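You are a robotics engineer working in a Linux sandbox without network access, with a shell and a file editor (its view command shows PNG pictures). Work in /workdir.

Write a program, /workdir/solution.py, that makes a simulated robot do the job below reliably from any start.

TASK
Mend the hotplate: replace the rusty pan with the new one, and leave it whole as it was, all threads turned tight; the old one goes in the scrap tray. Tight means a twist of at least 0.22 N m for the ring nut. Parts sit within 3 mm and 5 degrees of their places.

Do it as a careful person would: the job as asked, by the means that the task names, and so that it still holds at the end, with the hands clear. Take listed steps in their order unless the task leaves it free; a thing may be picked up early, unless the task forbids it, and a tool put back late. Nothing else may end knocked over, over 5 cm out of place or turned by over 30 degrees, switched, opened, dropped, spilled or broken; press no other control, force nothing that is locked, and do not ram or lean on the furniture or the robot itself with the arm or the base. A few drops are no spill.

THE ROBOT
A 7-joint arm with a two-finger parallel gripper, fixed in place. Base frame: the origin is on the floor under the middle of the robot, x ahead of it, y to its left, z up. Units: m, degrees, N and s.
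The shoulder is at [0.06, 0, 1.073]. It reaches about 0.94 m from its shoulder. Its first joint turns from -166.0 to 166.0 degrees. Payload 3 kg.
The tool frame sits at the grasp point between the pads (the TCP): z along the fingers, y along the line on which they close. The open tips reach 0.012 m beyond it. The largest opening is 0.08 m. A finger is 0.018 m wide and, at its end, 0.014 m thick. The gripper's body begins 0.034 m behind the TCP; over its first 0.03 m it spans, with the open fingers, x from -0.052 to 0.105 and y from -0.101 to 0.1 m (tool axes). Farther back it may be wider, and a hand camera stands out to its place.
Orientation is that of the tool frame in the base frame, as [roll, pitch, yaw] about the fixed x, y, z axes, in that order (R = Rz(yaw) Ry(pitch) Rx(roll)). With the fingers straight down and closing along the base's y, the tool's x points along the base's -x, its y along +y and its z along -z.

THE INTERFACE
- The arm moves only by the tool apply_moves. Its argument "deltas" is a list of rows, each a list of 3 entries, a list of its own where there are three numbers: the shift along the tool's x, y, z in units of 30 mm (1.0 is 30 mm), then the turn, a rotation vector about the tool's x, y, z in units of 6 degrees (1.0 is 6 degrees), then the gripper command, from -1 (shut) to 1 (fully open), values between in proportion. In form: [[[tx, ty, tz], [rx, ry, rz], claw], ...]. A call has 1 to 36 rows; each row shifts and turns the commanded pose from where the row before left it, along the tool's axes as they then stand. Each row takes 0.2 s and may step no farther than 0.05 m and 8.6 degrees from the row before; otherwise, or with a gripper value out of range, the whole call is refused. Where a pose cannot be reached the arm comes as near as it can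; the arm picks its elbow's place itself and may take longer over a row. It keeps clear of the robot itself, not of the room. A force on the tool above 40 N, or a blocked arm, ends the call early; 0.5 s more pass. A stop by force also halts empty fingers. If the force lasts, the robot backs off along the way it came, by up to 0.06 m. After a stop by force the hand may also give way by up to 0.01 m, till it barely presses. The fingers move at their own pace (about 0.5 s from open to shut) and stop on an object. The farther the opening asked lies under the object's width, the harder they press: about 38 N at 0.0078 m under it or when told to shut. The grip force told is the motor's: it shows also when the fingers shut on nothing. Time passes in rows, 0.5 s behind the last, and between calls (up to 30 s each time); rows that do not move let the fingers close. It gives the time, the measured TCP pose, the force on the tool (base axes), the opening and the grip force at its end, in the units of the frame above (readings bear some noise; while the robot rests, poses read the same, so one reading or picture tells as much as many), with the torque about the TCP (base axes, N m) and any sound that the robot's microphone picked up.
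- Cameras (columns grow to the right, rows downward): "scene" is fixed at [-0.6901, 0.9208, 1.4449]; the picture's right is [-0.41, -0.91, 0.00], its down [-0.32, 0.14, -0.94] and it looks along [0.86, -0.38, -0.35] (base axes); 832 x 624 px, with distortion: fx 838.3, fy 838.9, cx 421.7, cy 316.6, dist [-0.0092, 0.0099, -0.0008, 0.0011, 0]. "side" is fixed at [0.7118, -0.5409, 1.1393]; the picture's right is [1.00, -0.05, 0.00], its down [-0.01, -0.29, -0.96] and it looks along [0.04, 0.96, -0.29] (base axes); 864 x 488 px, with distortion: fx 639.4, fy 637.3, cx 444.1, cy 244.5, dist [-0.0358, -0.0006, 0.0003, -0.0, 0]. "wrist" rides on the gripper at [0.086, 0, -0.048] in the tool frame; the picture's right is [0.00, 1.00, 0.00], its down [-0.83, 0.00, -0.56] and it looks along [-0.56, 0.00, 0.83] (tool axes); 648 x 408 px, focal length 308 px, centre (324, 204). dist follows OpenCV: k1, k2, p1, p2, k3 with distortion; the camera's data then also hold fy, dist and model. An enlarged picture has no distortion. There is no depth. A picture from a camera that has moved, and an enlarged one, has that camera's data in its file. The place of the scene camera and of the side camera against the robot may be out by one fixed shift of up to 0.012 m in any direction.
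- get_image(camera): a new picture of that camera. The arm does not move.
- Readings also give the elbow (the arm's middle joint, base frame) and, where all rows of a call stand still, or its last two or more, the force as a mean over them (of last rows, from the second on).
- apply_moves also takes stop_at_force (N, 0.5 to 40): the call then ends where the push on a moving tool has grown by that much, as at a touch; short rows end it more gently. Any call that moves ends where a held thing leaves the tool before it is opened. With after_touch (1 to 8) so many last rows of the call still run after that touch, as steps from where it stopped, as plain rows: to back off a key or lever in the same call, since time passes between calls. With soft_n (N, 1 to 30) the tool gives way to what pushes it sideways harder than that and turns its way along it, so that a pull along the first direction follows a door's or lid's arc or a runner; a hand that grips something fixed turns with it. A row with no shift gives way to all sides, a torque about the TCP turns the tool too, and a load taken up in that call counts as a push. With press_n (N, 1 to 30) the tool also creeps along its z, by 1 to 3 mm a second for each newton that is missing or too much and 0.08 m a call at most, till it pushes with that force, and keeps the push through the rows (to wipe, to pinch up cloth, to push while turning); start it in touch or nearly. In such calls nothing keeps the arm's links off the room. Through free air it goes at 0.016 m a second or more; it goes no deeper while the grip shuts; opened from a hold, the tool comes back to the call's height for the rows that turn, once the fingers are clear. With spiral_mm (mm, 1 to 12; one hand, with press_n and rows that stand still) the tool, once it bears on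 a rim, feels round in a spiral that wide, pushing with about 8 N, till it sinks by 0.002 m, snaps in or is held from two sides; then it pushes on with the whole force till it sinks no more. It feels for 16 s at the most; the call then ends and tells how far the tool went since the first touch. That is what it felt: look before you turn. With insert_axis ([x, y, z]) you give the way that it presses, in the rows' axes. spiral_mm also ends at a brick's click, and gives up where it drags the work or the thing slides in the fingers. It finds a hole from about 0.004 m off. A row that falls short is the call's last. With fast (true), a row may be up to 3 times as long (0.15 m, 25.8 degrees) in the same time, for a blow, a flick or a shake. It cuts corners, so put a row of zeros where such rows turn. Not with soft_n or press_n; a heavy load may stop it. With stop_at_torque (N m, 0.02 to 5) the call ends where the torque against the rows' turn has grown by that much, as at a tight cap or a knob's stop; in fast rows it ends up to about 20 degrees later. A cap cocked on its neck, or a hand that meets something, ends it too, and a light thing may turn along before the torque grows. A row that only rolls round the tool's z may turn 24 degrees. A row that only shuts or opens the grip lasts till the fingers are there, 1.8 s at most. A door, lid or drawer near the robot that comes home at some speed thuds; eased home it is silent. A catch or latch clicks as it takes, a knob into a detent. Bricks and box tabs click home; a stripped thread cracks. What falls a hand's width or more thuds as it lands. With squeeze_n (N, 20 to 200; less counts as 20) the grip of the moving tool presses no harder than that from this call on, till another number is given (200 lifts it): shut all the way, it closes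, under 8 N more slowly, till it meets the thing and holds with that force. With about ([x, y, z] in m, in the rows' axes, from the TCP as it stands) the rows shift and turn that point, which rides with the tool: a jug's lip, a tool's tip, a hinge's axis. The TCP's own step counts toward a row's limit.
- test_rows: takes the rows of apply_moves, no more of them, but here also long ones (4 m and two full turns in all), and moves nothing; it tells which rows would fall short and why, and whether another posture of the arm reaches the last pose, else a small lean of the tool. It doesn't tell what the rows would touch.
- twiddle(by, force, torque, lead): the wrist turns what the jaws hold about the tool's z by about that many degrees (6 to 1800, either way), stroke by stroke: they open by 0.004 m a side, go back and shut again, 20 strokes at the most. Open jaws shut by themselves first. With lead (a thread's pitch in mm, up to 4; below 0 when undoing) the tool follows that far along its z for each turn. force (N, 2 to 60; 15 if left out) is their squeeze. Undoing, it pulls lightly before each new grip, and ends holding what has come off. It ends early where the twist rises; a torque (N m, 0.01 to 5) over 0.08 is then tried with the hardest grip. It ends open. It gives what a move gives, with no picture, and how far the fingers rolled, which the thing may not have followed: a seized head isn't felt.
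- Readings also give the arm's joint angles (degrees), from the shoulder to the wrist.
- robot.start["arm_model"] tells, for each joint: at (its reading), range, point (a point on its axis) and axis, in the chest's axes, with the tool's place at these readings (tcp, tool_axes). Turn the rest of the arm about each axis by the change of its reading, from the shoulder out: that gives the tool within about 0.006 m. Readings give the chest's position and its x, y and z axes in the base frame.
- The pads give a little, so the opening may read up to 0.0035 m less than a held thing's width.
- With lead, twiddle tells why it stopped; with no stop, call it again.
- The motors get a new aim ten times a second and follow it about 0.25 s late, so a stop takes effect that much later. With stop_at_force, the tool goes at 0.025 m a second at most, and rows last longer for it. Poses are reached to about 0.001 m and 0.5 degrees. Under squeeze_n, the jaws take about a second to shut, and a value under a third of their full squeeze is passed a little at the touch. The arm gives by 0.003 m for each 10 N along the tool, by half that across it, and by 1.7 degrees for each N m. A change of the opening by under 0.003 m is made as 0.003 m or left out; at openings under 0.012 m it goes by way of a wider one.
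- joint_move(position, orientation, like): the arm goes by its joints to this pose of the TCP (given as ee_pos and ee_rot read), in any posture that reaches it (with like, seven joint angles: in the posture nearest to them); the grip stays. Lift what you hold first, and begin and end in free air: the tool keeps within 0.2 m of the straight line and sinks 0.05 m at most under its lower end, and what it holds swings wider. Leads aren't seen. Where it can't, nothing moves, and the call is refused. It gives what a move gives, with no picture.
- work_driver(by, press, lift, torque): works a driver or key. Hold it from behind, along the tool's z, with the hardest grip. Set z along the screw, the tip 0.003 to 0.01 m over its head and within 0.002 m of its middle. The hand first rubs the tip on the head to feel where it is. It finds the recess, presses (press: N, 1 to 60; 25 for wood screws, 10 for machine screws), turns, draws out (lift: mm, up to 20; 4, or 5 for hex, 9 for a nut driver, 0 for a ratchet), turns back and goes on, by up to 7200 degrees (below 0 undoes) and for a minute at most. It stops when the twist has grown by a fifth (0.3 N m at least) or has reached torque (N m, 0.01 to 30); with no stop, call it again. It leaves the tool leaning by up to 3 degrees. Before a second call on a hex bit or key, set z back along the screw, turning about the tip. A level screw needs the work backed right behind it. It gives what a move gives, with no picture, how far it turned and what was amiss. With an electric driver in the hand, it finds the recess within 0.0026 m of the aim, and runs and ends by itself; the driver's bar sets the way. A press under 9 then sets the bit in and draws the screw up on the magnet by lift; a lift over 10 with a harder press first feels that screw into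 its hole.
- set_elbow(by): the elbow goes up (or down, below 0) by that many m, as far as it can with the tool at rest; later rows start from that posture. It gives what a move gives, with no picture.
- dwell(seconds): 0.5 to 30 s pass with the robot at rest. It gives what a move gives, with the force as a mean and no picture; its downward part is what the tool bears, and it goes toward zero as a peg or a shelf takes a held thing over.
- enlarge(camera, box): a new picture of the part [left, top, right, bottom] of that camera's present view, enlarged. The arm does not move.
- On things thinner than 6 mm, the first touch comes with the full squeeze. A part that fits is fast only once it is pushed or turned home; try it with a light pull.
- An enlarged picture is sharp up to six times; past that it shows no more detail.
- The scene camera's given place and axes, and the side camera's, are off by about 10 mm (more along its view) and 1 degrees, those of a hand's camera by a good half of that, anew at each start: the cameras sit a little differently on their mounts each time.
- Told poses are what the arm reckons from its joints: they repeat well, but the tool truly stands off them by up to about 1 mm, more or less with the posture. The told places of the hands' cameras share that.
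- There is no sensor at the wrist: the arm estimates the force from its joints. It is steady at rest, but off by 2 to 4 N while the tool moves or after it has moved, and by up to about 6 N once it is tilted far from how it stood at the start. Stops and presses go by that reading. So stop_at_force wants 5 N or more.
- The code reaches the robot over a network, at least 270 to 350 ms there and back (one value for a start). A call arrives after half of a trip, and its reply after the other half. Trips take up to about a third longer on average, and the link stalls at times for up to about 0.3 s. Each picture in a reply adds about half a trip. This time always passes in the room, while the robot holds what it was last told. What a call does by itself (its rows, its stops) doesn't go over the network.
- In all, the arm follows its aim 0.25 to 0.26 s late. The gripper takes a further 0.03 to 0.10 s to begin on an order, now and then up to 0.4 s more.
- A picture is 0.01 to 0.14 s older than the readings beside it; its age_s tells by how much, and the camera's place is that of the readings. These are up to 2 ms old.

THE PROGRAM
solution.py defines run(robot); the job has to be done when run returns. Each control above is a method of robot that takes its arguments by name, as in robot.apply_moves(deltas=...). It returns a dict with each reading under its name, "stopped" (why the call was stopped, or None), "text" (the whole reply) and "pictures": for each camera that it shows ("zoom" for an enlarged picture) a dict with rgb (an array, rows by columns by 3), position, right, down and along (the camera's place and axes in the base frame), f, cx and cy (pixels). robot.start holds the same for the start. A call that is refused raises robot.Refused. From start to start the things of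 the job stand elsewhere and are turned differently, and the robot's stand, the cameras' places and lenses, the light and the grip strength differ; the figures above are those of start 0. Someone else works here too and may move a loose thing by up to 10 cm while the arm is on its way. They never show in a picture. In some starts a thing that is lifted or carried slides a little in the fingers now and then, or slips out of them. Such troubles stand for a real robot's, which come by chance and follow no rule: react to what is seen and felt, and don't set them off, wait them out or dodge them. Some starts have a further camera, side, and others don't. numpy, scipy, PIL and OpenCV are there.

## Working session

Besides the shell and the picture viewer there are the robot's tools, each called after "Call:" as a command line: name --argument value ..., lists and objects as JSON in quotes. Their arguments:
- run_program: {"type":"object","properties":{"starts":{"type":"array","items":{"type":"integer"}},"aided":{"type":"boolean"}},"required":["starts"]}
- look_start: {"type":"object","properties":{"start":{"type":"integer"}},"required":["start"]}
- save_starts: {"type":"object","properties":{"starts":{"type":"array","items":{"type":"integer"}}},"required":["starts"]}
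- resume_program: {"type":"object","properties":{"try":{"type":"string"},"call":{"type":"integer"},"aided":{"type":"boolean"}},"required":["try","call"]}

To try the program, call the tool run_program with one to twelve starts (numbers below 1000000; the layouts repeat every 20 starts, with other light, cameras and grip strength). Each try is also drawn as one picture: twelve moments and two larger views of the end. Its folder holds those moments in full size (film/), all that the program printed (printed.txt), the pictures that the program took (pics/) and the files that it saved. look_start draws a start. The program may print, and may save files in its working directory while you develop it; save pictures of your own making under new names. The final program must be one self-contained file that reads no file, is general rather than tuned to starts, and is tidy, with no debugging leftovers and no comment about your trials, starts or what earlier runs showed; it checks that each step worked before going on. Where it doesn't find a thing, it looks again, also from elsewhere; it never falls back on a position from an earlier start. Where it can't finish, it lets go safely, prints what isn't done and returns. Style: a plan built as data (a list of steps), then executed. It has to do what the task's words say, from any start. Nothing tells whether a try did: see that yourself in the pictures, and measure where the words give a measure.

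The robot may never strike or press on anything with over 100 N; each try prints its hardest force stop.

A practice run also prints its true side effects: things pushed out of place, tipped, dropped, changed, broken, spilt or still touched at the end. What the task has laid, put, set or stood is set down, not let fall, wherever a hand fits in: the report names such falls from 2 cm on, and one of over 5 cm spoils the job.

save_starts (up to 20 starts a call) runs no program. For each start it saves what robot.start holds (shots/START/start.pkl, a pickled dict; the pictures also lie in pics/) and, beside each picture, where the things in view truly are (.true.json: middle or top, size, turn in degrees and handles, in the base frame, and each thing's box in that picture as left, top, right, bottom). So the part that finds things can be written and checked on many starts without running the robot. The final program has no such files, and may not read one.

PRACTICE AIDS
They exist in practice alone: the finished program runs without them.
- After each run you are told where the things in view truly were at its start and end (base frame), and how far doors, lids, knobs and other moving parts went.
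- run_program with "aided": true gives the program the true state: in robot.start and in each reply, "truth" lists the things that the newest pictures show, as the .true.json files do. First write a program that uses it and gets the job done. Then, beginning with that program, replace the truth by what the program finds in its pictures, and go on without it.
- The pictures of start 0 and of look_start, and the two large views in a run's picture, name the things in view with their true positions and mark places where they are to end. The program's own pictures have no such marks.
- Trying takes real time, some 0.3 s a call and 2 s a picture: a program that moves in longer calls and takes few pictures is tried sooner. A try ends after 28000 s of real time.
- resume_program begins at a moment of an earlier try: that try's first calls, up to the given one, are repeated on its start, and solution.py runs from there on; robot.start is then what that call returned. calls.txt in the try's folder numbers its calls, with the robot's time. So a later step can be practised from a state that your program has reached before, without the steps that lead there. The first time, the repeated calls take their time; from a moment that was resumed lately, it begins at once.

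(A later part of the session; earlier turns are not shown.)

```bash
cd /workdir && awk 'length>120' src/*.py | head; cat mk.sh; ./mk.sh final; wc -l solution.py; python -m pyflakes solution.py 2>&1 | head; cp solution.py old/solution_087.py; cp -r src old/src_087
```

```text
cd /workdir
if [ "$1" = final ]; then cat src/*.py > solution.py; else cat src/*.py devlog.py $1 > solution.py; fi
python -c "import solution" && wc -l solution.py
1708 solution.py
1708 solution.py
python3.13: No module named pyflakes
```

```bash
cd /workdir && sed -n 1,520p solution.py
```

```text
"""Mends the hotplate: strips the burner, scraps the rusty pan, fits the new one, builds it all up again.

Everything is found with the hand camera, by fitting the outlines of the things' shapes to its pictures.
Poses are 4 x 4 matrices in the base frame. A thing's own frame sits under its middle, with z up.
The hand's frame is the tool frame turned over: z runs up the fingers, and the camera stands at -x.
"""
import collections
import contextlib
import copy
import functools
import itertools

import cv2
import numpy as np
from numpy.linalg import inv, norm
from scipy.spatial.transform import Rotation

MM = 0.001
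UP = np.array([0.0, 0.0, 1.0])
SIDES = (-1, 1)


# ------------------------------------------------------------------------------------------ frames

def frame(position=(0, 0, 0), turn=(0, 0, 0)):
    """A pose from a position and a rotation vector in degrees."""
    pose = np.eye(4)
    pose[:3, :3] = Rotation.from_rotvec(np.radians(turn)).as_matrix()
    pose[:3, 3] = position
    return pose


def upright(position=(0, 0, 0), yaw=0.0):
    return frame(position, (0, 0, yaw))


def overturned(height):
    """A half turn about a level axis at this height."""
    return frame(2 * height * UP, (180, 0, 0))


def raised(pose, height):
    return frame(height * UP) @ pose


def at_height(pose, height):
    return raised(pose, height - pose[2, 3])


def transform(pose, points):
    return points @ pose[:3, :3].T + pose[:3, 3]


def place_of(pose):
    return pose[:3, 3]


def yaw_of(pose):
    return np.degrees(np.arctan2(pose[1, 0] - pose[0, 1], pose[0, 0] + pose[1, 1]))


def turn_of(pose):
    return np.degrees(Rotation.from_matrix(pose[:3, :3]).as_rotvec())


def lean_of(pose):
    """The turn that is left of a pose once its yaw is taken out."""
    return turn_of(upright(yaw=-yaw_of(pose)) @ pose)


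def tilt_of(pose):
    return np.degrees(np.arccos(np.clip(pose[2, 2], -1, 1)))


def turned(pose, turn, about):
    """The pose, turned by a rotation vector in degrees about a point."""
    return frame(about, turn) @ frame(-np.asarray(about)) @ pose


def apart(first, second):
    """The distance between two points, seen from above."""
    return norm((first - second)[..., :2], axis=-1)


def near(first, second, distance, angle):
    """Whether two poses lie within this distance and angle of each other."""
    return norm(place_of(first) - place_of(second)) < distance and norm(turn_of(inv(first) @ second)) < angle


def heading(yaw):
    return np.array([np.cos(np.radians(yaw)), np.sin(np.radians(yaw)), 0.0])


def bearing(vector):
    return np.degrees(np.arctan2(vector[1], vector[0]))


def wrapped(angle, period=360.0):
    return (angle + period / 2) % period - period / 2


def unit(vectors):
    return vectors / np.maximum(norm(vectors, axis=-1, keepdims=True), 1e-12)


def lattice(*axes):
    """All combinations of the values on the axes, one to a row."""
    return np.stack(np.meshgrid(*axes, indexing="ij"), axis=-1).reshape(-1, len(axes))


def around(half, step):
    """Values a step apart from -half to half."""
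    count = int(round(half / step))
    return step * np.arange(-count, count + 1)


def nearby(sideways, step, upward=0):
    """Shifts a step apart, as far as given to each side and up and down; all three in mm."""
    return MM * lattice(around(sideways, step), around(sideways, step), around(upward, step))


# ------------------------------------------------------------------------------------------ shapes

class Sweep:
    """A profile of (radius, height) in mm, from the underside outward and up, swept round z.

    A hollow profile is a closed loop; another one is shut at both ends. stretch draws the circles out
    to rounded rectangles. creases are the numbers of the profile's points that show as lines.
    """

    def __init__(self, profile, creases=(), hollow=False, stretch=(0, 0), at=(0, 0, 0), yaw=0, sides=32):
        angle = (np.arange(sides) + 0.5) * 2 * np.pi / sides
        spokes = np.stack([np.cos(angle), np.sin(angle), 0 * angle], axis=1) / np.cos(np.pi / sides / 1.2)
        rings = [np.sign(spokes) * (*stretch, 0) + radius * spokes + height * UP for radius, height in profile]
        ends = (rings[-1], rings[0]) if hollow else (rings[0] * UP, rings[-1] * UP)
        self.rings = transform(upright(yaw=yaw), MM * (np.array([ends[0], *rings, ends[1]]) + at))
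        self.creases = np.isin(np.arange(len(profile)), creases)


class Shape:
    """The triangles of some sweeps, points along their edges, and spots on the first sweep's surface.

    The points lie spacing mm apart. lines, in mm, stand in for the edges where only these are well defined.
    """

    def __init__(self, sweeps, spacing=2.5, lines=()):
        triangles, edges = [], []
        for sweep in sweeps:
            ring, beside = sweep.rings, np.roll(sweep.rings, -1, axis=1)
            normal = unit(np.cross(beside[:-1] - ring[1:], beside[1:] - ring[:-1]))
            triangles += [np.stack(corners, axis=2).reshape(-1, 3, 3)
                          for corners in ((ring[:-1], beside[:-1], beside[1:]), (ring[:-1], beside[1:], ring[1:]))]
            crease = np.broadcast_to(sweep.creases[:, None, None], ring[1:-1].shape)
            edges += [np.stack(edge, axis=2).reshape(-1, 5, 3) for edge in (
                (ring[1:-1], beside[1:-1], normal[:-1], normal[1:], crease),
                (ring[2:], ring[1:-1], np.roll(normal[1:], 1, axis=1), normal[1:], 0 * normal[1:]))]
        if lines:
            edges = [[(MM * np.array(start), MM * np.array(end), UP, UP, np.ones(3)) for start, end in lines]]
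        self.triangles = np.concatenate(triangles)
        start, end, first, second, crease = np.concatenate(edges).transpose(1, 0, 2)
        convex = np.sum(np.cross(second, first) * unit(end - start), axis=1) > 0.01
        counts = np.ceil(norm(end - start, axis=1) / spacing / MM).astype(int) * (convex | (crease[:, 0] > 0))
        edge = np.repeat(np.arange(len(counts)), counts)
        share = np.concatenate([(np.arange(count) + 0.5) / count for count in counts if count])
        self.points = start[edge] + share[:, None] * (end - start)[edge]
        self.tangents = unit(end - start)[edge]
        self.normals = np.stack([first[edge], second[edge]])
        self.crease = crease[edge, 0] > 0
        skin = np.concatenate(triangles[:2])
        a, b, c = skin.transpose(1, 0, 2)
        areas, chance = np.cross(b - a, c - a), np.random.default_rng(0)
        faces = chance.choice(len(areas), 300, p=norm(areas, axis=1) / norm(areas, axis=1).sum())
        self.spots = np.einsum("nk,nkj->nj", chance.dirichlet((2, 2, 2), len(faces)), skin[faces])
        self.spot_normals = unit(areas[faces])

    def contour(self, eye):
        """Which edge points lie on the silhouette or on a crease that faces the eye."""
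        first, second = np.sum(self.normals * (eye - self.points), axis=2) > 0
        return (first != second) | (self.crease & first)

    def face(self, eye):
        """Which spots of the surface face the eye squarely."""
        return np.sum(self.spot_normals * unit(eye - self.spots), axis=1) > 0.45


QUARTERS = (0, 90, 180, 270)
PAN_SHAPE = Shape([Sweep([(11.8, 0), (49.9, 0), (63, 18), (59.3, 18), (48.4, 3), (11.8, 3)],
                         (2, 3, 4, 5), True, sides=48)])
NUT_SHAPE = Shape([Sweep([(11.4, 0), (18.4, 0), (19.1, 1), (19.1, 15), (18.4, 16.3), (11.4, 16.3)],
                         (1, 4, 5), True)], 1.5)
CROWN_SHAPE = Shape([Sweep([(11.6, 1.6), (13, 0), (19.7, 0), (27, 5.2), (27, 20), (19.9, 20), (18.7, 12), (11.6, 12)],
                           (0, 3, 4, 5, 7), True)], 2)
CAP_SHAPE = Shape([Sweep([(16.2, 0), (18, 1.8), (18, 6.8), (28, 6.8), (28, 14.7), (10, 16)], (1, 3, 4))], 2)
GRATE_SHAPE = Shape(
    [Sweep([(83.8, 22.7), (91.5, 22.7), (91.5, 27.9), (83.8, 27.9)], (), True, sides=48)]
    + [Sweep([(2.5, -0.5), (4.9, 3), (4.9, 55)], at=(88, 0, 0), yaw=yaw, sides=12) for yaw in QUARTERS]
    + [Sweep([(0, 54.2), (0, 67.4)], stretch=(36.1, 3.65), at=(56.9, 0, 0), yaw=yaw, sides=4) for yaw in QUARTERS])
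BODY_SHAPE = Shape(
    [Sweep([(6.5, 4), (6.5, 59.4), (2.9, 63)], stretch=(98.45, 93.45), sides=12),
     Sweep([(11, 63), (11, 89.8), (9.6, 93.2), (6.8, 93.2)], (2, 3))]
    + [Sweep([(7.75, 63), (10.5, 63), (10.5, 71), (7.75, 71)], (2, 3), True, at=(88, 0, 0), yaw=yaw + 45, sides=16)
       for yaw in QUARTERS])
TRAY_SHAPE = Shape([Sweep([(9.2, 3), (10, 24), (6.9, 24), (6.9, 4)], stretch=(69.9, 64.9), sides=16)])
BOARD_SHAPE = Shape([Sweep([(0, 0), (0, 11.5)], (1,), stretch=(360, 165), sides=4)], 5)


def fingers_shape(gap):
    """The two fingers, whose dark pads show sharp seams against their white backs."""
    half = gap / MM / 2
    pads = [Sweep([(0, -9), (0, 8)], stretch=(8.8, 4.7), at=(0, side * (half + 4.7), 0), sides=4) for side in SIDES]
    backs = [Sweep([(0, -9), (0, 8), (9, 34)], stretch=(8.8, 2.5), at=(0, side * (half + 11.9), 0), sides=4)
             for side in SIDES]
    seams = [((-8.8, side * (half + y), -7), (-8.8, side * (half + y), 5)) for side in SIDES for y in (9.4, 14.35)]
    tips = [((-9.5, side * (half + 2), -9), (-9.5, side * (half + 13), -9)) for side in SIDES]
    return Shape(pads + backs, 0.5, seams + tips)


def finger_backs(gap):
    """Points on the fingers' white backs, on the side toward the camera."""
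    return MM * np.array([(-8.8, side * (gap / MM / 2 + y + max(z - 8, 0) / 3), z)
                          for side in SIDES for y in (11, 12, 13) for z in range(-4, 21, 2)])


# ------------------------------------------------------------------------------------------ things

# A colour is made of shades; a shade is a range each for log(red / green), log(blue / green) and the brightness.
DARK = (((-0.25, 0.2), (-0.25, 0.3), (0, 90)),)
DARK_ON_WOOD = (*DARK, ((-0.25, 0.36), (-0.5, 0.3), (0, 65)))
STEEL = (((-0.2, 0.1), (-0.13, 0.22), (70, 400)),)
DULL_STEEL = (*STEEL, ((-0.2, 0.26), (-0.28, 0.22), (40, 120)))
CREAM = (((-0.08, 0.11), (-0.28, 0.02), (70, 400)),)
RUST = (((0.37, 0.9), (-0.6, 0.0), (15, 200)),)
BRASS = (((-0.1, 1.2), (-3.0, -0.62), (25, 400)), ((-0.15, 0.08), (-3.0, -0.1), (170, 400)))
BLUE = (((-1.2, -0.15), (0.2, 1.2), (25, 400)),)
WOOD = (((0.03, 0.36), (-0.62, -0.13), (110, 400)),)
FINGER_WHITE = np.array([194, 198, 204])


class Thing:
    """Something on the bench; its pose is None till it is found.

    Its bulk is a block of this size with rounded corners, in mm. A hollow one has only a wall and a floor,
    and may flare toward its rim. period is the turn after which it looks the same; round things have none.
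    tilts are the ways of lying that can be told apart.
    """

    waist, tilts = None, (0,)

    def __init__(self, name, size, corner=0.0, shape=None, colour=None, period=None, wall=None, flare=0.0):
        self.name, self.shape, self.colour, self.period, self.pose = name, shape, colour, period, None
        self.half, self.height, self.corner = MM * np.array(size[:2]) / 2, MM * size[2], MM * corner
        self.wall, self.flare = wall and MM * wall, flare

    @property
    def middle(self):
        return transform(self.pose, self.height / 2 * UP)

    @property
    def top(self):
        return self.middle[2] + self.height / 2 * abs(self.pose[2, 2]) + self.half[0] * norm(self.pose[2, :2])

    @property
    def floor(self):
        """The height at which another thing rests on or in this one."""
        return self.pose[2, 3] + self.wall if self.wall else self.top

    def lowest(self, pose):
        """The height of the thing's lowest point, were it at this pose."""
        return transform(pose, self.shape.points)[:, 2].min()

    def turned_like(self, pose, other):
        """Of the poses in which the thing looks as it does in this one, the one most like the other."""
        yaw = yaw_of(inv(pose) @ other)
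        return pose @ upright(yaw=yaw - wrapped(yaw, self.period) if self.period else yaw)

    def beyond(self, local):
        excess = abs(local[..., :2]) - self.half + self.corner
        return norm(np.maximum(excess, 0), axis=-1) + np.minimum(excess.max(axis=-1), 0) - self.corner

    def outside(self, points):
        """How far the points lie outside the block, seen from above."""
        return self.beyond(transform(inv(upright(self.middle, yaw_of(self.pose))), points))

    def clearance(self, points, upward):
        """How far the points keep from the thing; heights are known better, so they count upward times as much."""
        local = transform(inv(self.pose), points)
        under_rim = self.height - local[..., 2]
        sideways = self.beyond(local) + self.flare * np.clip(under_rim, 0, self.height)
        if self.wall:
            sideways = np.maximum(sideways, np.minimum(-sideways - self.wall, upward * (local[..., 2] - self.wall)))
        return np.maximum(sideways, upward * np.maximum(-under_rim, -local[..., 2]))


class Part(Thing):
    """A thing that the hand moves.

    seat is its height in mm over the hotplate's foot, and entry the length of its way down into that seat.
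    grips are poses of the hand in its frame, each with a bonus. width is the opening in mm that holds it,
    and opening the one that takes it in. A part with a waist has much the same outline when it is turned
    over at that height; a reversible one works either way up.
    """

    def __init__(self, name, diameter, height, shape, colour, seat, entry, grips, width, opening,
                 waist=None, reversible=False, **build):
        super().__init__(name, (diameter, diameter, height), diameter / 2, shape, colour, **build)
        self.seat, self.entry, self.width, self.opening = MM * seat, MM * entry, MM * width, MM * opening
        self.grips, self.wide, self.waist = grips, diameter > 2 * opening, waist and MM * waist
        self.tilts = (0, 15, 30, 45, 60, 90) if reversible else (0, 15, 30, 45, 60, 90, 180)


WALL_SLANT, TURNING_LEAN = 36.0, 48
WALL_PINCH = frame((0, 0, -7.5 * MM))
LEAN_WORTH = 0.6 * MM


def round_grips(band, rise):
    """Grips across a round part's band at this height, the TCP standing rise mm back from it.

    The hand leans about the line between its pads, or takes a shallow hold, only where it has to.
    """
    return [(upright(band * MM * UP, yaw) @ frame(turn=(0, lean, 0)) @ frame((rise + more) * MM * UP),
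             -2 * LEAN_WORTH * abs(lean) - 2 * MM * more)
            for lean in around(108, 12) for more in (0, 4 * np.cos(np.radians(2 * lean))) for yaw in range(0, 360, 15)]


def overturned_grips(height):
    """Grips across a round part that lies upside down; the farther the hand leans, the farther it can turn it."""
    return [(overturned(height * MM / 2) @ upright(16.5 * MM * UP, yaw) @ frame(turn=(0, lean, 0)),
             LEAN_WORTH * (abs(lean) / 2 - 360))
            for lean in (-30, -12, 0, 12, 24, TURNING_LEAN) for yaw in range(0, 360, 15)]


def wall_grips():
    """Pinches of a pan's slanting wall, the hand leaning outward; the nearer to the slant the better."""
    wall = MM * np.array([58.6, 0, 14.5])
    return [(upright(yaw=yaw) @ frame(wall, (0, lean, 0)) @ upright(yaw=side) @ inv(WALL_PINCH), LEAN_WORTH * lean)
            for lean in (31, 22, 14, 6) for yaw in range(0, 360, 15) for side in (90, -90)]


def arm_grips():
    """Grips of the grate by one of its four arms, near the middle."""
    return [(upright(yaw=yaw) @ frame(MM * np.array([-36, 0, 62.5]), (0, lean, 0)) @ upright(yaw=side),
             -2 * LEAN_WORTH * abs(lean) - 15 * MM * (side != 0))
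            for lean in around(24, 12) for yaw in QUARTERS for side in (0, 180)]


def given(hold, angle):
    """The hold of a part after it has swung by this angle in the fingers, toward lying square to them."""
    return turned(hold, min(angle, tilt_of(hold)) * unit(np.cross(hold[:3, 2], UP)), place_of(WALL_PINCH))


# ------------------------------------------------------------------------------------------ vision

FIXED = (0, 0, 0, 0, 0, 0)
VIEW_SPREAD = (0.4, 0.4, 0.4, 0.06, 0.06, 0.06)
EDGE_NOISE, CLEAR_EDGE, CHANCE_EDGE, DIRECTIONS, GLARE = 1.5, 0.6, 0.5, 12, 238


class View:
    """A picture of the hand camera, with the hand's pose and the poses in it of the fingers and of what they hold.

    The gains, one for each of red, green and blue, make up for the light and for the camera's colour cast.
    """

    def __init__(self, picture, hand, gap, holds=(), gains=1.0):
        self.image = cv2.GaussianBlur(np.float32(picture["rgb"] * gains), (0, 0), 0.6)
        self.glare = cv2.erode(np.uint8(picture["rgb"].min(axis=2) >= GLARE), None)
        self.focal, self.centre = picture["f"], np.array([picture["cx"], picture["cy"]])
        self.size = np.array(self.image.shape[1::-1])
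        self.hand, self.colour_maps = hand, {}
        self.fingers = Thing("fingers", (0, 0, 0), shape=fingers_shape(gap))
        self.carried = {self.fingers: np.eye(4), **dict(holds)}

    def project(self, points):
        return self.focal * points[..., :2] / np.maximum(points[..., 2:], 0.01) + self.centre

    def shows(self, points):
        pixels = self.project(points)
        return np.all((pixels > 4) & (pixels < self.size - 5), axis=-1) & (points[..., 2] > 0.01)

    def across(self, points, tangents):
        """The unit normals, in the picture, of edges through these points."""
        along = unit(self.project(points + 1e-5 * tangents) - self.project(points))
        return along[..., ::-1] * (-1, 1)

    def pull(self, points, normals):
        """How far the points move along these normals in the picture, for a shift along each of the camera's axes."""
        depth = -np.sum(normals * points[:, :2], axis=1) / points[:, 2]
        return np.column_stack([normals, depth]) * self.focal / points[:, 2:]

    def cells(self, points):
        """The rows and columns at which the points show."""
        pixels = np.clip(self.project(points) + 0.5, 0, self.size - 1).astype(int)
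        return pixels[..., 1], pixels[..., 0]

    def colour_map(self, colour):
        """How well each pixel fits the colour, from 0 to 1."""
        if colour not in self.colour_maps:
            red, green, blue = np.log(self.image + 10).transpose(2, 0, 1)
            measures = (red - green, blue - green, self.image.max(axis=2))
            inside = [[np.minimum(measure - low, high - measure) / soft
                       for measure, (low, high), soft in zip(measures, shade, (0.08, 0.08, 25))] for shade in colour]
            self.colour_maps[colour] = np.clip(0.5 + np.min(inside, axis=1).max(axis=0), 0, 1)
        return self.colour_maps[colour]

    def edge_maps(self):
        """For each direction, how clearly an edge runs across it at or beside each pixel, from 0 to 1."""
        down, right = np.gradient(np.sqrt(self.image + 10), axis=(0, 1))
        whole = np.sum(down ** 2 + right ** 2, axis=2)
        maps = []
        for angle in np.arange(DIRECTIONS) * np.pi / DIRECTIONS:
            part = np.sum((np.cos(angle) * right + np.sin(angle) * down) ** 2, axis=2)
            clear = np.float32(np.minimum(np.sqrt(part) / CLEAR_EDGE, 1) * (part / (whole + 1e-6)) ** 4)
            maps.append(np.pad(cv2.GaussianBlur(cv2.dilate(clear, None), (0, 0), 0.8)[1:-1, 1:-1], 1))
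        return np.array(maps)

    def edges_at(self, points, normals):
        """How clearly edges with these normals run through the points."""
        directions = np.round(np.arctan2(normals[:, 1], normals[:, 0]) / np.pi * DIRECTIONS).astype(int) % DIRECTIONS
        return self.edge_maps[(directions, *self.cells(points))]

    def edges(self, pixels, normals, reach):
        """For each pixel, the offset along its normal to the likeliest edge within reach, and that edge's strength."""
        steps = around(reach + 1.5, 0.5)
        line = pixels[:, None] + steps[:, None] * normals[:, None]
        lines = [np.float32(line + side * normals[:, None, ::-1] * (-1, 1)) for side in (-1.5, 0, 1.5)]
        samples = [cv2.remap(self.image, at, None, cv2.INTER_LINEAR, borderMode=cv2.BORDER_REPLICATE) for at in lines]
        profile = np.sqrt(np.mean(samples, axis=0) + 10)
        slope = norm(profile[:, 2:] - profile[:, :-2], axis=2)
        before, here, after = slope[:, :-2], slope[:, 1:-1], slope[:, 2:]
        peaks = here * (here >= before) * (here > after)
        best = np.argmax(np.sqrt(peaks) * np.exp(-(steps[2:-2] / reach) ** 2), axis=1)
        before, here, after, strength = (part[np.arange(len(best)), best] for part in (before, here, after, peaks))
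        fine = 0.25 * (after - before) / np.maximum(2 * here - before - after, 1e-6)
        return steps[2:-2][best] + np.clip(fine, -0.25, 0.25), strength


class Screen:
    """The faces that some things turn to the camera; scene gives their poses in its frame."""

    def __init__(self, scene):
        corners = [transform(pose, thing.shape.triangles) for thing, pose in scene.items()]
        a, b, c = np.float32(np.concatenate([np.empty((0, 3, 3)), *corners])).transpose(1, 0, 2)
        normal = unit(np.cross(b - a, c - a))
        offset = np.sum(normal * a, axis=1)
        self.normals, self.offsets = normal[offset < 0], offset[offset < 0, None]
        self.sides = [np.cross(start, end)[offset < 0] for start, end in ((a, b), (b, c), (c, a))]

    def hides(self, points):
        rays = np.float32(points).T
        covered = self.normals @ rays < self.offsets - 0.4 * MM
        for side in self.sides:
            covered &= side @ rays <= 0
        return covered.any(axis=0)


def thinned(numbers, most):
    return numbers[np.linspace(0, len(numbers) - 1, min(most, len(numbers))).astype(int)]


def twist(points, pull, offset=np.eye(4)):
    """How errors that grow along pull at these points grow with a small shift and turn of a frame.

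    The points' own frame stands at offset in that one.
    """
    points, pull = transform(offset, points), pull @ offset[:3, :3].T
    return np.column_stack([pull, np.cross(points, pull)])


class Eye:
    """Finds things in views, and knows where the camera sits on the hand."""

    def __init__(self, mount, things):
        self.mount, self.things = mount, things

    def camera(self, view):
        return view.hand @ self.mount

    def scene(self, view, without=None):
        """The poses of the fingers and of all found things in the camera's frame."""
        poses = {thing: inv(self.mount) @ hold for thing, hold in view.carried.items()}
        poses.update({thing: inv(self.camera(view)) @ thing.pose for thing in self.things if thing.pose is not None})
        return {thing: pose for thing, pose in poses.items() if thing is not without}

    def outline(self, view, thing, pose, screen, most):
        """The points of the thing's outline that a view shows, their normals there, and their share of the whole."""
        shape = thing.shape
        numbers = thinned(np.flatnonzero(shape.contour(place_of(inv(pose)))), most)
        numbers = numbers[~Screen({thing: pose}).hides(transform(pose, shape.points[numbers]))]
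        points = transform(pose, shape.points[numbers])
        normals = view.across(points, shape.tangents[numbers] @ pose[:3, :3].T)
        seen = view.shows(points) & ~screen.hides(points)
        return points[seen], normals[seen], seen.sum() / max(len(seen), 1)

    def outline_at(self, view, thing, pose, most=100):
        """The same for the thing at this pose on the bench, among all the others."""
        return self.outline(view, thing, inv(self.camera(view)) @ pose, Screen(self.scene(view, thing)), most)

    def shown(self, view, thing):
        """The share of the thing's outline that the view ought to show."""
        return self.outline_at(view, thing, thing.pose)[2]

    def legible(self, view, thing, pose):
        """How much of its usual score can be asked of the thing at this pose, seeing that glare blots out edges."""
        points = self.outline_at(view, thing, pose)[0]
        return 1 - 0.7 * view.glare[view.cells(points)].sum() / max(len(points), 1)

    def search(self, views, thing, poses, shifts=np.zeros((1, 3))):
        """Tries the thing at these poses, each moved by all the shifts; gives for each its best score and pose.

        The best come first. A score, from 0 to 1, says how well edges lie under the outline and its colour within.
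        """
        screens = [Screen(self.scene(view, thing)) for view in views]
        found = []
        for pose in poses:
            scores, shares = np.zeros(len(shifts)), 0.0
            for view, screen in zip(views, screens):
                camera = self.camera(view)
                at, moved = inv(camera) @ pose, (shifts @ camera[:3, :3])[:, None]
```

Call:
run_program --starts '[1036,1037,1038,1039,1040,1041,1042,1043,1044,1045,1046,1047]'

```text
start 1036: the program ran to its end; ended at 985 s after 404 calls; force stops 0; side effects: none; picture: runs/087_start1036/film.png
truly, at the start (base frame, m): hotplate middle [0.66, 0.322, 0.793], turned -43.0 degrees; new pan middle [0.782, 0.133, 0.756], turned -57.0 degrees; flame crown middle [0.661, 0.322, 0.839], turned -43.0 degrees; burner cap middle [0.661, 0.322, 0.85], turned -43.0 degrees; pot grate middle [0.661, 0.322, 0.844], turned -43.0 degrees; ring nut middle [0.661, 0.322, 0.821], turned -43.0 degrees; rusty pan middle [0.661, 0.322, 0.819], turned -43.0 degrees; scrap tray top [0.472, 0.428, 0.751], turned -46.0 degrees
truly, at the end (base frame, m): hotplate middle [0.658, 0.322, 0.793], turned -43.0 degrees; new pan middle [0.659, 0.323, 0.819], turned -29.0 degrees; flame crown middle [0.659, 0.324, 0.839], turned -44.0 degrees; burner cap middle [0.659, 0.324, 0.85], turned -42.0 degrees; pot grate middle [0.66, 0.323, 0.844], turned -43.0 degrees; ring nut middle [0.659, 0.323, 0.821], turned -26.0 degrees; rusty pan middle [0.473, 0.429, 0.76], turned -72.0 degrees; scrap tray top [0.472, 0.428, 0.751], turned -46.0 degrees
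Trouble: the ring nut is not where it should be.
The hotplate is mended.

start 1037: the program ran to its end; ended at 927 s after 394 calls; force stops 0; side effects: none; picture: runs/087_start1037/film.png
truly, at the start (base frame, m): hotplate middle [0.695, 0.394, 0.793], turned -44.0 degrees; new pan middle [0.79, 0.193, 0.756], turned -77.0 degrees; flame crown middle [0.696, 0.395, 0.839], turned -44.0 degrees; burner cap middle [0.696, 0.395, 0.85], turned -44.0 degrees; pot grate middle [0.696, 0.395, 0.844], turned -44.0 degrees; ring nut middle [0.696, 0.395, 0.821], turned -44.0 degrees; rusty pan middle [0.696, 0.395, 0.819], turned -44.0 degrees; scrap tray top [0.506, 0.515, 0.751], turned -43.0 degrees
truly, at the end (base frame, m): hotplate middle [0.694, 0.393, 0.793], turned -44.0 degrees; new pan middle [0.695, 0.394, 0.819], turned -15.0 degrees; flame crown middle [0.695, 0.393, 0.839], turned -43.0 degrees; burner cap middle [0.695, 0.394, 0.85], turned -43.0 degrees; pot grate middle [0.695, 0.394, 0.844], turned -44.0 degrees; ring nut middle [0.695, 0.394, 0.821], turned -22.0 degrees; rusty pan middle [0.505, 0.515, 0.76], turned 6.0 degrees; scrap tray top [0.506, 0.515, 0.751], turned -43.0 degrees
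The hotplate is mended.

start 1038: the program ran to its end; ended at 915 s after 389 calls; force stops 0; side effects: none; picture: runs/087_start1038/film.png
truly, at the start (base frame, m): hotplate middle [0.652, 0.402, 0.793], turned -45.0 degrees; new pan middle [0.743, 0.229, 0.756], turned -48.0 degrees; flame crown middle [0.653, 0.403, 0.839], turned -45.0 degrees; burner cap middle [0.653, 0.403, 0.85], turned -45.0 degrees; pot grate middle [0.653, 0.403, 0.844], turned -45.0 degrees; ring nut middle [0.653, 0.403, 0.821], turned -45.0 degrees; rusty pan middle [0.653, 0.403, 0.819], turned -45.0 degrees; scrap tray top [0.459, 0.532, 0.751], turned -48.0 degrees
truly, at the end (base frame, m): hotplate middle [0.652, 0.401, 0.793], turned -45.0 degrees; new pan middle [0.653, 0.403, 0.819], turned -31.0 degrees; flame crown middle [0.653, 0.401, 0.839], turned -45.0 degrees; burner cap middle [0.653, 0.401, 0.85], turned -45.0 degrees; pot grate middle [0.653, 0.402, 0.844], turned -45.0 degrees; ring nut middle [0.653, 0.402, 0.821], turned -21.0 degrees; rusty pan middle [0.459, 0.532, 0.76], turned -5.0 degrees; scrap tray top [0.459, 0.532, 0.751], turned -48.0 degrees
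The hotplate is mended.

start 1039: the program ran to its end; ended at 1118 s after 489 calls; force stops 0; side effects: none; picture: runs/087_start1039/film.png
truly, at the start (base frame, m): hotplate middle [0.446, 0.41, 0.793], turned -42.0 degrees; new pan middle [0.581, 0.275, 0.756], turned 131.0 degrees; flame crown middle [0.446, 0.411, 0.839], turned -42.0 degrees; burner cap middle [0.446, 0.411, 0.85], turned -42.0 degrees; pot grate middle [0.446, 0.411, 0.844], turned -42.0 degrees; ring nut middle [0.446, 0.411, 0.821], turned -42.0 degrees; rusty pan middle [0.446, 0.411, 0.819], turned -42.0 degrees; scrap tray top [0.326, 0.589, 0.751], turned -44.0 degrees; scrap tray middle [0.326, 0.589, 0.759], turned -44.0 degrees; maple pastry board middle [0.49, 0.442, 0.741], turned -44.0 degrees
truly, at the end (base frame, m): hotplate middle [0.445, 0.409, 0.793], turned -41.0 degrees; new pan middle [0.445, 0.41, 0.819], turned 57.0 degrees; flame crown middle [0.446, 0.41, 0.839], turned -41.0 degrees; burner cap middle [0.445, 0.41, 0.85], turned -60.0 degrees; pot grate middle [0.446, 0.41, 0.844], turned -42.0 degrees; ring nut middle [0.446, 0.41, 0.821], turned 106.0 degrees; rusty pan middle [0.326, 0.589, 0.76], turned 1.0 degrees; scrap tray top [0.326, 0.589, 0.751], turned -44.0 degrees
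Trouble: the flame crown is not where it should be.
Trouble: the load slipped out on the way.
Trouble: the burner cap did not come up with the fingers.
The hotplate is mended.

start 1040: the program ran to its end; ended at 918 s after 392 calls; force stops 0; side effects: none; picture: runs/087_start1040/film.png
truly, at the start (base frame, m): hotplate middle [0.669, 0.31, 0.793], turned -49.0 degrees; new pan middle [0.817, 0.157, 0.756], turned -93.0 degrees; flame crown middle [0.67, 0.311, 0.839], turned -49.0 degrees; burner cap middle [0.67, 0.311, 0.85], turned -49.0 degrees; pot grate middle [0.67, 0.311, 0.844], turned -49.0 degrees; ring nut middle [0.67, 0.311, 0.821], turned -49.0 degrees; rusty pan middle [0.67, 0.311, 0.819], turned -49.0 degrees; scrap tray top [0.562, 0.497, 0.751], turned -48.0 degrees; maple pastry board middle [0.716, 0.34, 0.741], turned -48.0 degrees
truly, at the end (base frame, m): hotplate middle [0.668, 0.31, 0.793], turned -49.0 degrees; new pan middle [0.668, 0.312, 0.819], turned 161.0 degrees; flame crown middle [0.669, 0.311, 0.839], turned -49.0 degrees; burner cap middle [0.669, 0.311, 0.85], turned -49.0 degrees; pot grate middle [0.668, 0.312, 0.844], turned -49.0 degrees; ring nut middle [0.668, 0.311, 0.821], turned -27.0 degrees; rusty pan middle [0.562, 0.499, 0.76], turned 15.0 degrees; scrap tray top [0.562, 0.498, 0.751], turned -48.0 degrees
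The hotplate is mended.

start 1041: the program ran to its end; ended at 943 s after 404 calls; force stops 0; side effects: none; picture: runs/087_start1041/film.png
truly, at the start (base frame, m): hotplate middle [0.536, 0.332, 0.793], turned -45.0 degrees; new pan middle [0.604, 0.136, 0.756], turned 141.0 degrees; flame crown middle [0.537, 0.332, 0.839], turned -45.0 degrees; burner cap middle [0.537, 0.332, 0.85], turned -45.0 degrees; pot grate middle [0.537, 0.332, 0.844], turned -45.0 degrees; ring nut middle [0.537, 0.332, 0.821], turned -45.0 degrees; rusty pan middle [0.537, 0.332, 0.819], turned -45.0 degrees; scrap tray top [0.352, 0.464, 0.751], turned -45.0 degrees; maple pastry board middle [0.514, 0.315, 0.741], turned -45.0 degrees; scrap tray middle [0.352, 0.464, 0.759], turned -45.0 degrees
truly, at the end (base frame, m): hotplate middle [0.534, 0.332, 0.793], turned -45.0 degrees; new pan middle [0.535, 0.333, 0.819], turned -153.0 degrees; flame crown middle [0.535, 0.333, 0.839], turned -45.0 degrees; burner cap middle [0.534, 0.333, 0.85], turned -45.0 degrees; pot grate middle [0.536, 0.333, 0.844], turned -46.0 degrees; ring nut middle [0.535, 0.333, 0.821], turned -24.0 degrees; rusty pan middle [0.351, 0.466, 0.76], turned -90.0 degrees; scrap tray top [0.352, 0.464, 0.751], turned -45.0 degrees
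The hotplate is mended.

start 1042: the program ran to its end; ended at 923 s after 393 calls; force stops 0; side effects: none; picture: runs/087_start1042/film.png
truly, at the start (base frame, m): hotplate middle [0.569, 0.302, 0.793], turned -43.0 degrees; new pan middle [0.706, 0.136, 0.756], turned -43.0 degrees; flame crown middle [0.57, 0.303, 0.839], turned -43.0 degrees; burner cap middle [0.57, 0.303, 0.85], turned -43.0 degrees; pot grate middle [0.57, 0.303, 0.844], turned -43.0 degrees; ring nut middle [0.57, 0.303, 0.821], turned -43.0 degrees; rusty pan middle [0.57, 0.303, 0.819], turned -43.0 degrees; scrap tray top [0.427, 0.464, 0.751], turned -46.0 degrees; maple pastry board middle [0.587, 0.313, 0.741], turned -46.0 degrees
truly, at the end (base frame, m): hotplate middle [0.566, 0.302, 0.793], turned -43.0 degrees; new pan middle [0.568, 0.303, 0.819], turned -23.0 degrees; flame crown middle [0.567, 0.303, 0.839], turned -43.0 degrees; burner cap middle [0.567, 0.302, 0.85], turned -44.0 degrees; pot grate middle [0.567, 0.303, 0.844], turned -43.0 degrees; ring nut middle [0.567, 0.303, 0.821], turned -12.0 degrees; rusty pan middle [0.426, 0.464, 0.76], turned 10.0 degrees; scrap tray top [0.427, 0.464, 0.751], turned -46.0 degrees
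The hotplate is mended.

start 1043: the program ran to its end; ended at 933 s after 399 calls; force stops 0; side effects: none; picture: runs/087_start1043/film.png
truly, at the start (base frame, m): hotplate middle [0.503, 0.362, 0.793], turned -52.0 degrees; new pan middle [0.675, 0.257, 0.756], turned -44.0 degrees; flame crown middle [0.504, 0.362, 0.839], turned -52.0 degrees; burner cap middle [0.504, 0.362, 0.85], turned -52.0 degrees; pot grate middle [0.504, 0.362, 0.844], turned -52.0 degrees; ring nut middle [0.504, 0.362, 0.821], turned -52.0 degrees; rusty pan middle [0.504, 0.362, 0.819], turned -52.0 degrees; scrap tray top [0.374, 0.542, 0.751], turned -44.0 degrees
truly, at the end (base frame, m): hotplate middle [0.501, 0.361, 0.793], turned -52.0 degrees; new pan middle [0.501, 0.363, 0.819], turned -60.0 degrees; flame crown middle [0.502, 0.362, 0.839], turned -51.0 degrees; burner cap middle [0.502, 0.362, 0.85], turned -51.0 degrees; pot grate middle [0.502, 0.362, 0.844], turned -52.0 degrees; ring nut middle [0.502, 0.362, 0.821], turned -43.0 degrees; rusty pan middle [0.374, 0.543, 0.76], turned -1.0 degrees; scrap tray top [0.374, 0.543, 0.751], turned -44.0 degrees
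The hotplate is mended.

start 1044: the program ran to its end; ended at 950 s after 416 calls; force stops 0; side effects: none; picture: runs/087_start1044/film.png
truly, at the start (base frame, m): hotplate middle [0.631, 0.349, 0.793], turned -43.0 degrees; new pan middle [0.814, 0.232, 0.756], turned -39.0 degrees; flame crown middle [0.632, 0.349, 0.839], turned -43.0 degrees; burner cap middle [0.632, 0.349, 0.85], turned -43.0 degrees; pot grate middle [0.632, 0.349, 0.844], turned -43.0 degrees; ring nut middle [0.632, 0.349, 0.821], turned -43.0 degrees; rusty pan middle [0.632, 0.349, 0.819], turned -43.0 degrees; scrap tray top [0.439, 0.454, 0.751], turned -44.0 degrees
truly, at the end (base frame, m): hotplate middle [0.629, 0.348, 0.793], turned -42.0 degrees; new pan middle [0.629, 0.349, 0.819], turned -127.0 degrees; flame crown middle [0.63, 0.349, 0.839], turned -42.0 degrees; burner cap middle [0.63, 0.349, 0.85], turned -43.0 degrees; pot grate middle [0.63, 0.349, 0.844], turned -43.0 degrees; ring nut middle [0.629, 0.349, 0.821], turned -22.0 degrees; rusty pan middle [0.439, 0.455, 0.76], turned -73.0 degrees; scrap tray top [0.439, 0.454, 0.751], turned -44.0 degrees
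The hotplate is mended.

start 1045: the program ran to its end; ended at 990 s after 419 calls; force stops 0; side effects: none; picture: runs/087_start1045/film.png
truly, at the start (base frame, m): hotplate middle [0.656, 0.342, 0.793], turned -48.0 degrees; new pan middle [0.77, 0.177, 0.756], turned 130.0 degrees; flame crown middle [0.657, 0.343, 0.839], turned -48.0 degrees; burner cap middle [0.657, 0.343, 0.85], turned -48.0 degrees; pot grate middle [0.657, 0.343, 0.844], turned -48.0 degrees; ring nut middle [0.657, 0.343, 0.821], turned -48.0 degrees; rusty pan middle [0.657, 0.343, 0.819], turned -48.0 degrees; scrap tray top [0.528, 0.527, 0.751], turned -47.0 degrees
truly, at the end (base frame, m): hotplate middle [0.655, 0.342, 0.793], turned -48.0 degrees; new pan middle [0.655, 0.343, 0.819], turned 178.0 degrees; flame crown middle [0.656, 0.344, 0.839], turned -50.0 degrees; burner cap middle [0.656, 0.343, 0.85], turned -41.0 degrees; pot grate middle [0.656, 0.343, 0.844], turned -48.0 degrees; ring nut middle [0.656, 0.343, 0.821], turned -24.0 degrees; rusty pan middle [0.527, 0.528, 0.76], turned -5.0 degrees; scrap tray top [0.528, 0.528, 0.751], turned -47.0 degrees
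Trouble: the load slipped out on the way.
The hotplate is mended.

start 1046: the program ran to its end; ended at 915 s after 394 calls; force stops 0; side effects: none; picture: runs/087_start1046/film.png
truly, at the start (base frame, m): hotplate middle [0.591, 0.336, 0.793], turned -42.0 degrees; new pan middle [0.828, 0.26, 0.756], turned -82.0 degrees; flame crown middle [0.592, 0.337, 0.839], turned -42.0 degrees; burner cap middle [0.592, 0.337, 0.85], turned -42.0 degrees; pot grate middle [0.592, 0.337, 0.844], turned -42.0 degrees; ring nut middle [0.592, 0.337, 0.821], turned -42.0 degrees; rusty pan middle [0.592, 0.337, 0.819], turned -42.0 degrees; scrap tray top [0.462, 0.503, 0.751], turned -46.0 degrees; maple pastry board middle [0.622, 0.352, 0.741], turned -46.0 degrees; scrap tray middle [0.462, 0.503, 0.759], turned -46.0 degrees
truly, at the end (base frame, m): hotplate middle [0.589, 0.336, 0.793], turned -42.0 degrees; new pan middle [0.589, 0.337, 0.819], turned -34.0 degrees; flame crown middle [0.59, 0.337, 0.839], turned -42.0 degrees; burner cap middle [0.589, 0.337, 0.85], turned -43.0 degrees; pot grate middle [0.589, 0.337, 0.844], turned -42.0 degrees; ring nut middle [0.59, 0.337, 0.821], turned -18.0 degrees; rusty pan middle [0.462, 0.504, 0.76], turned 15.0 degrees; scrap tray top [0.461, 0.503, 0.751], turned -46.0 degrees
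The hotplate is mended.

start 1047: the program ran to its end; ended at 912 s after 392 calls; force stops 0; side effects: none; picture: runs/087_start1047/film.png
truly, at the start (base frame, m): hotplate middle [0.608, 0.281, 0.793], turned -46.0 degrees; new pan middle [0.74, 0.157, 0.756], turned -46.0 degrees; flame crown middle [0.608, 0.282, 0.839], turned -46.0 degrees; burner cap middle [0.608, 0.282, 0.85], turned -46.0 degrees; pot grate middle [0.608, 0.282, 0.844], turned -46.0 degrees; ring nut middle [0.608, 0.282, 0.821], turned -46.0 degrees; rusty pan middle [0.608, 0.282, 0.819], turned -46.0 degrees; scrap tray top [0.447, 0.451, 0.751], turned -46.0 degrees; scrap tray middle [0.447, 0.451, 0.759], turned -46.0 degrees
truly, at the end (base frame, m): hotplate middle [0.607, 0.281, 0.793], turned -46.0 degrees; new pan middle [0.608, 0.282, 0.819], turned -21.0 degrees; flame crown middle [0.608, 0.281, 0.839], turned -46.0 degrees; burner cap middle [0.608, 0.282, 0.85], turned -46.0 degrees; pot grate middle [0.608, 0.283, 0.844], turned -46.0 degrees; ring nut middle [0.608, 0.282, 0.821], turned -25.0 degrees; rusty pan middle [0.446, 0.451, 0.76], turned -75.0 degrees; scrap tray top [0.447, 0.451, 0.751], turned -46.0 degrees
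The hotplate is mended.
```

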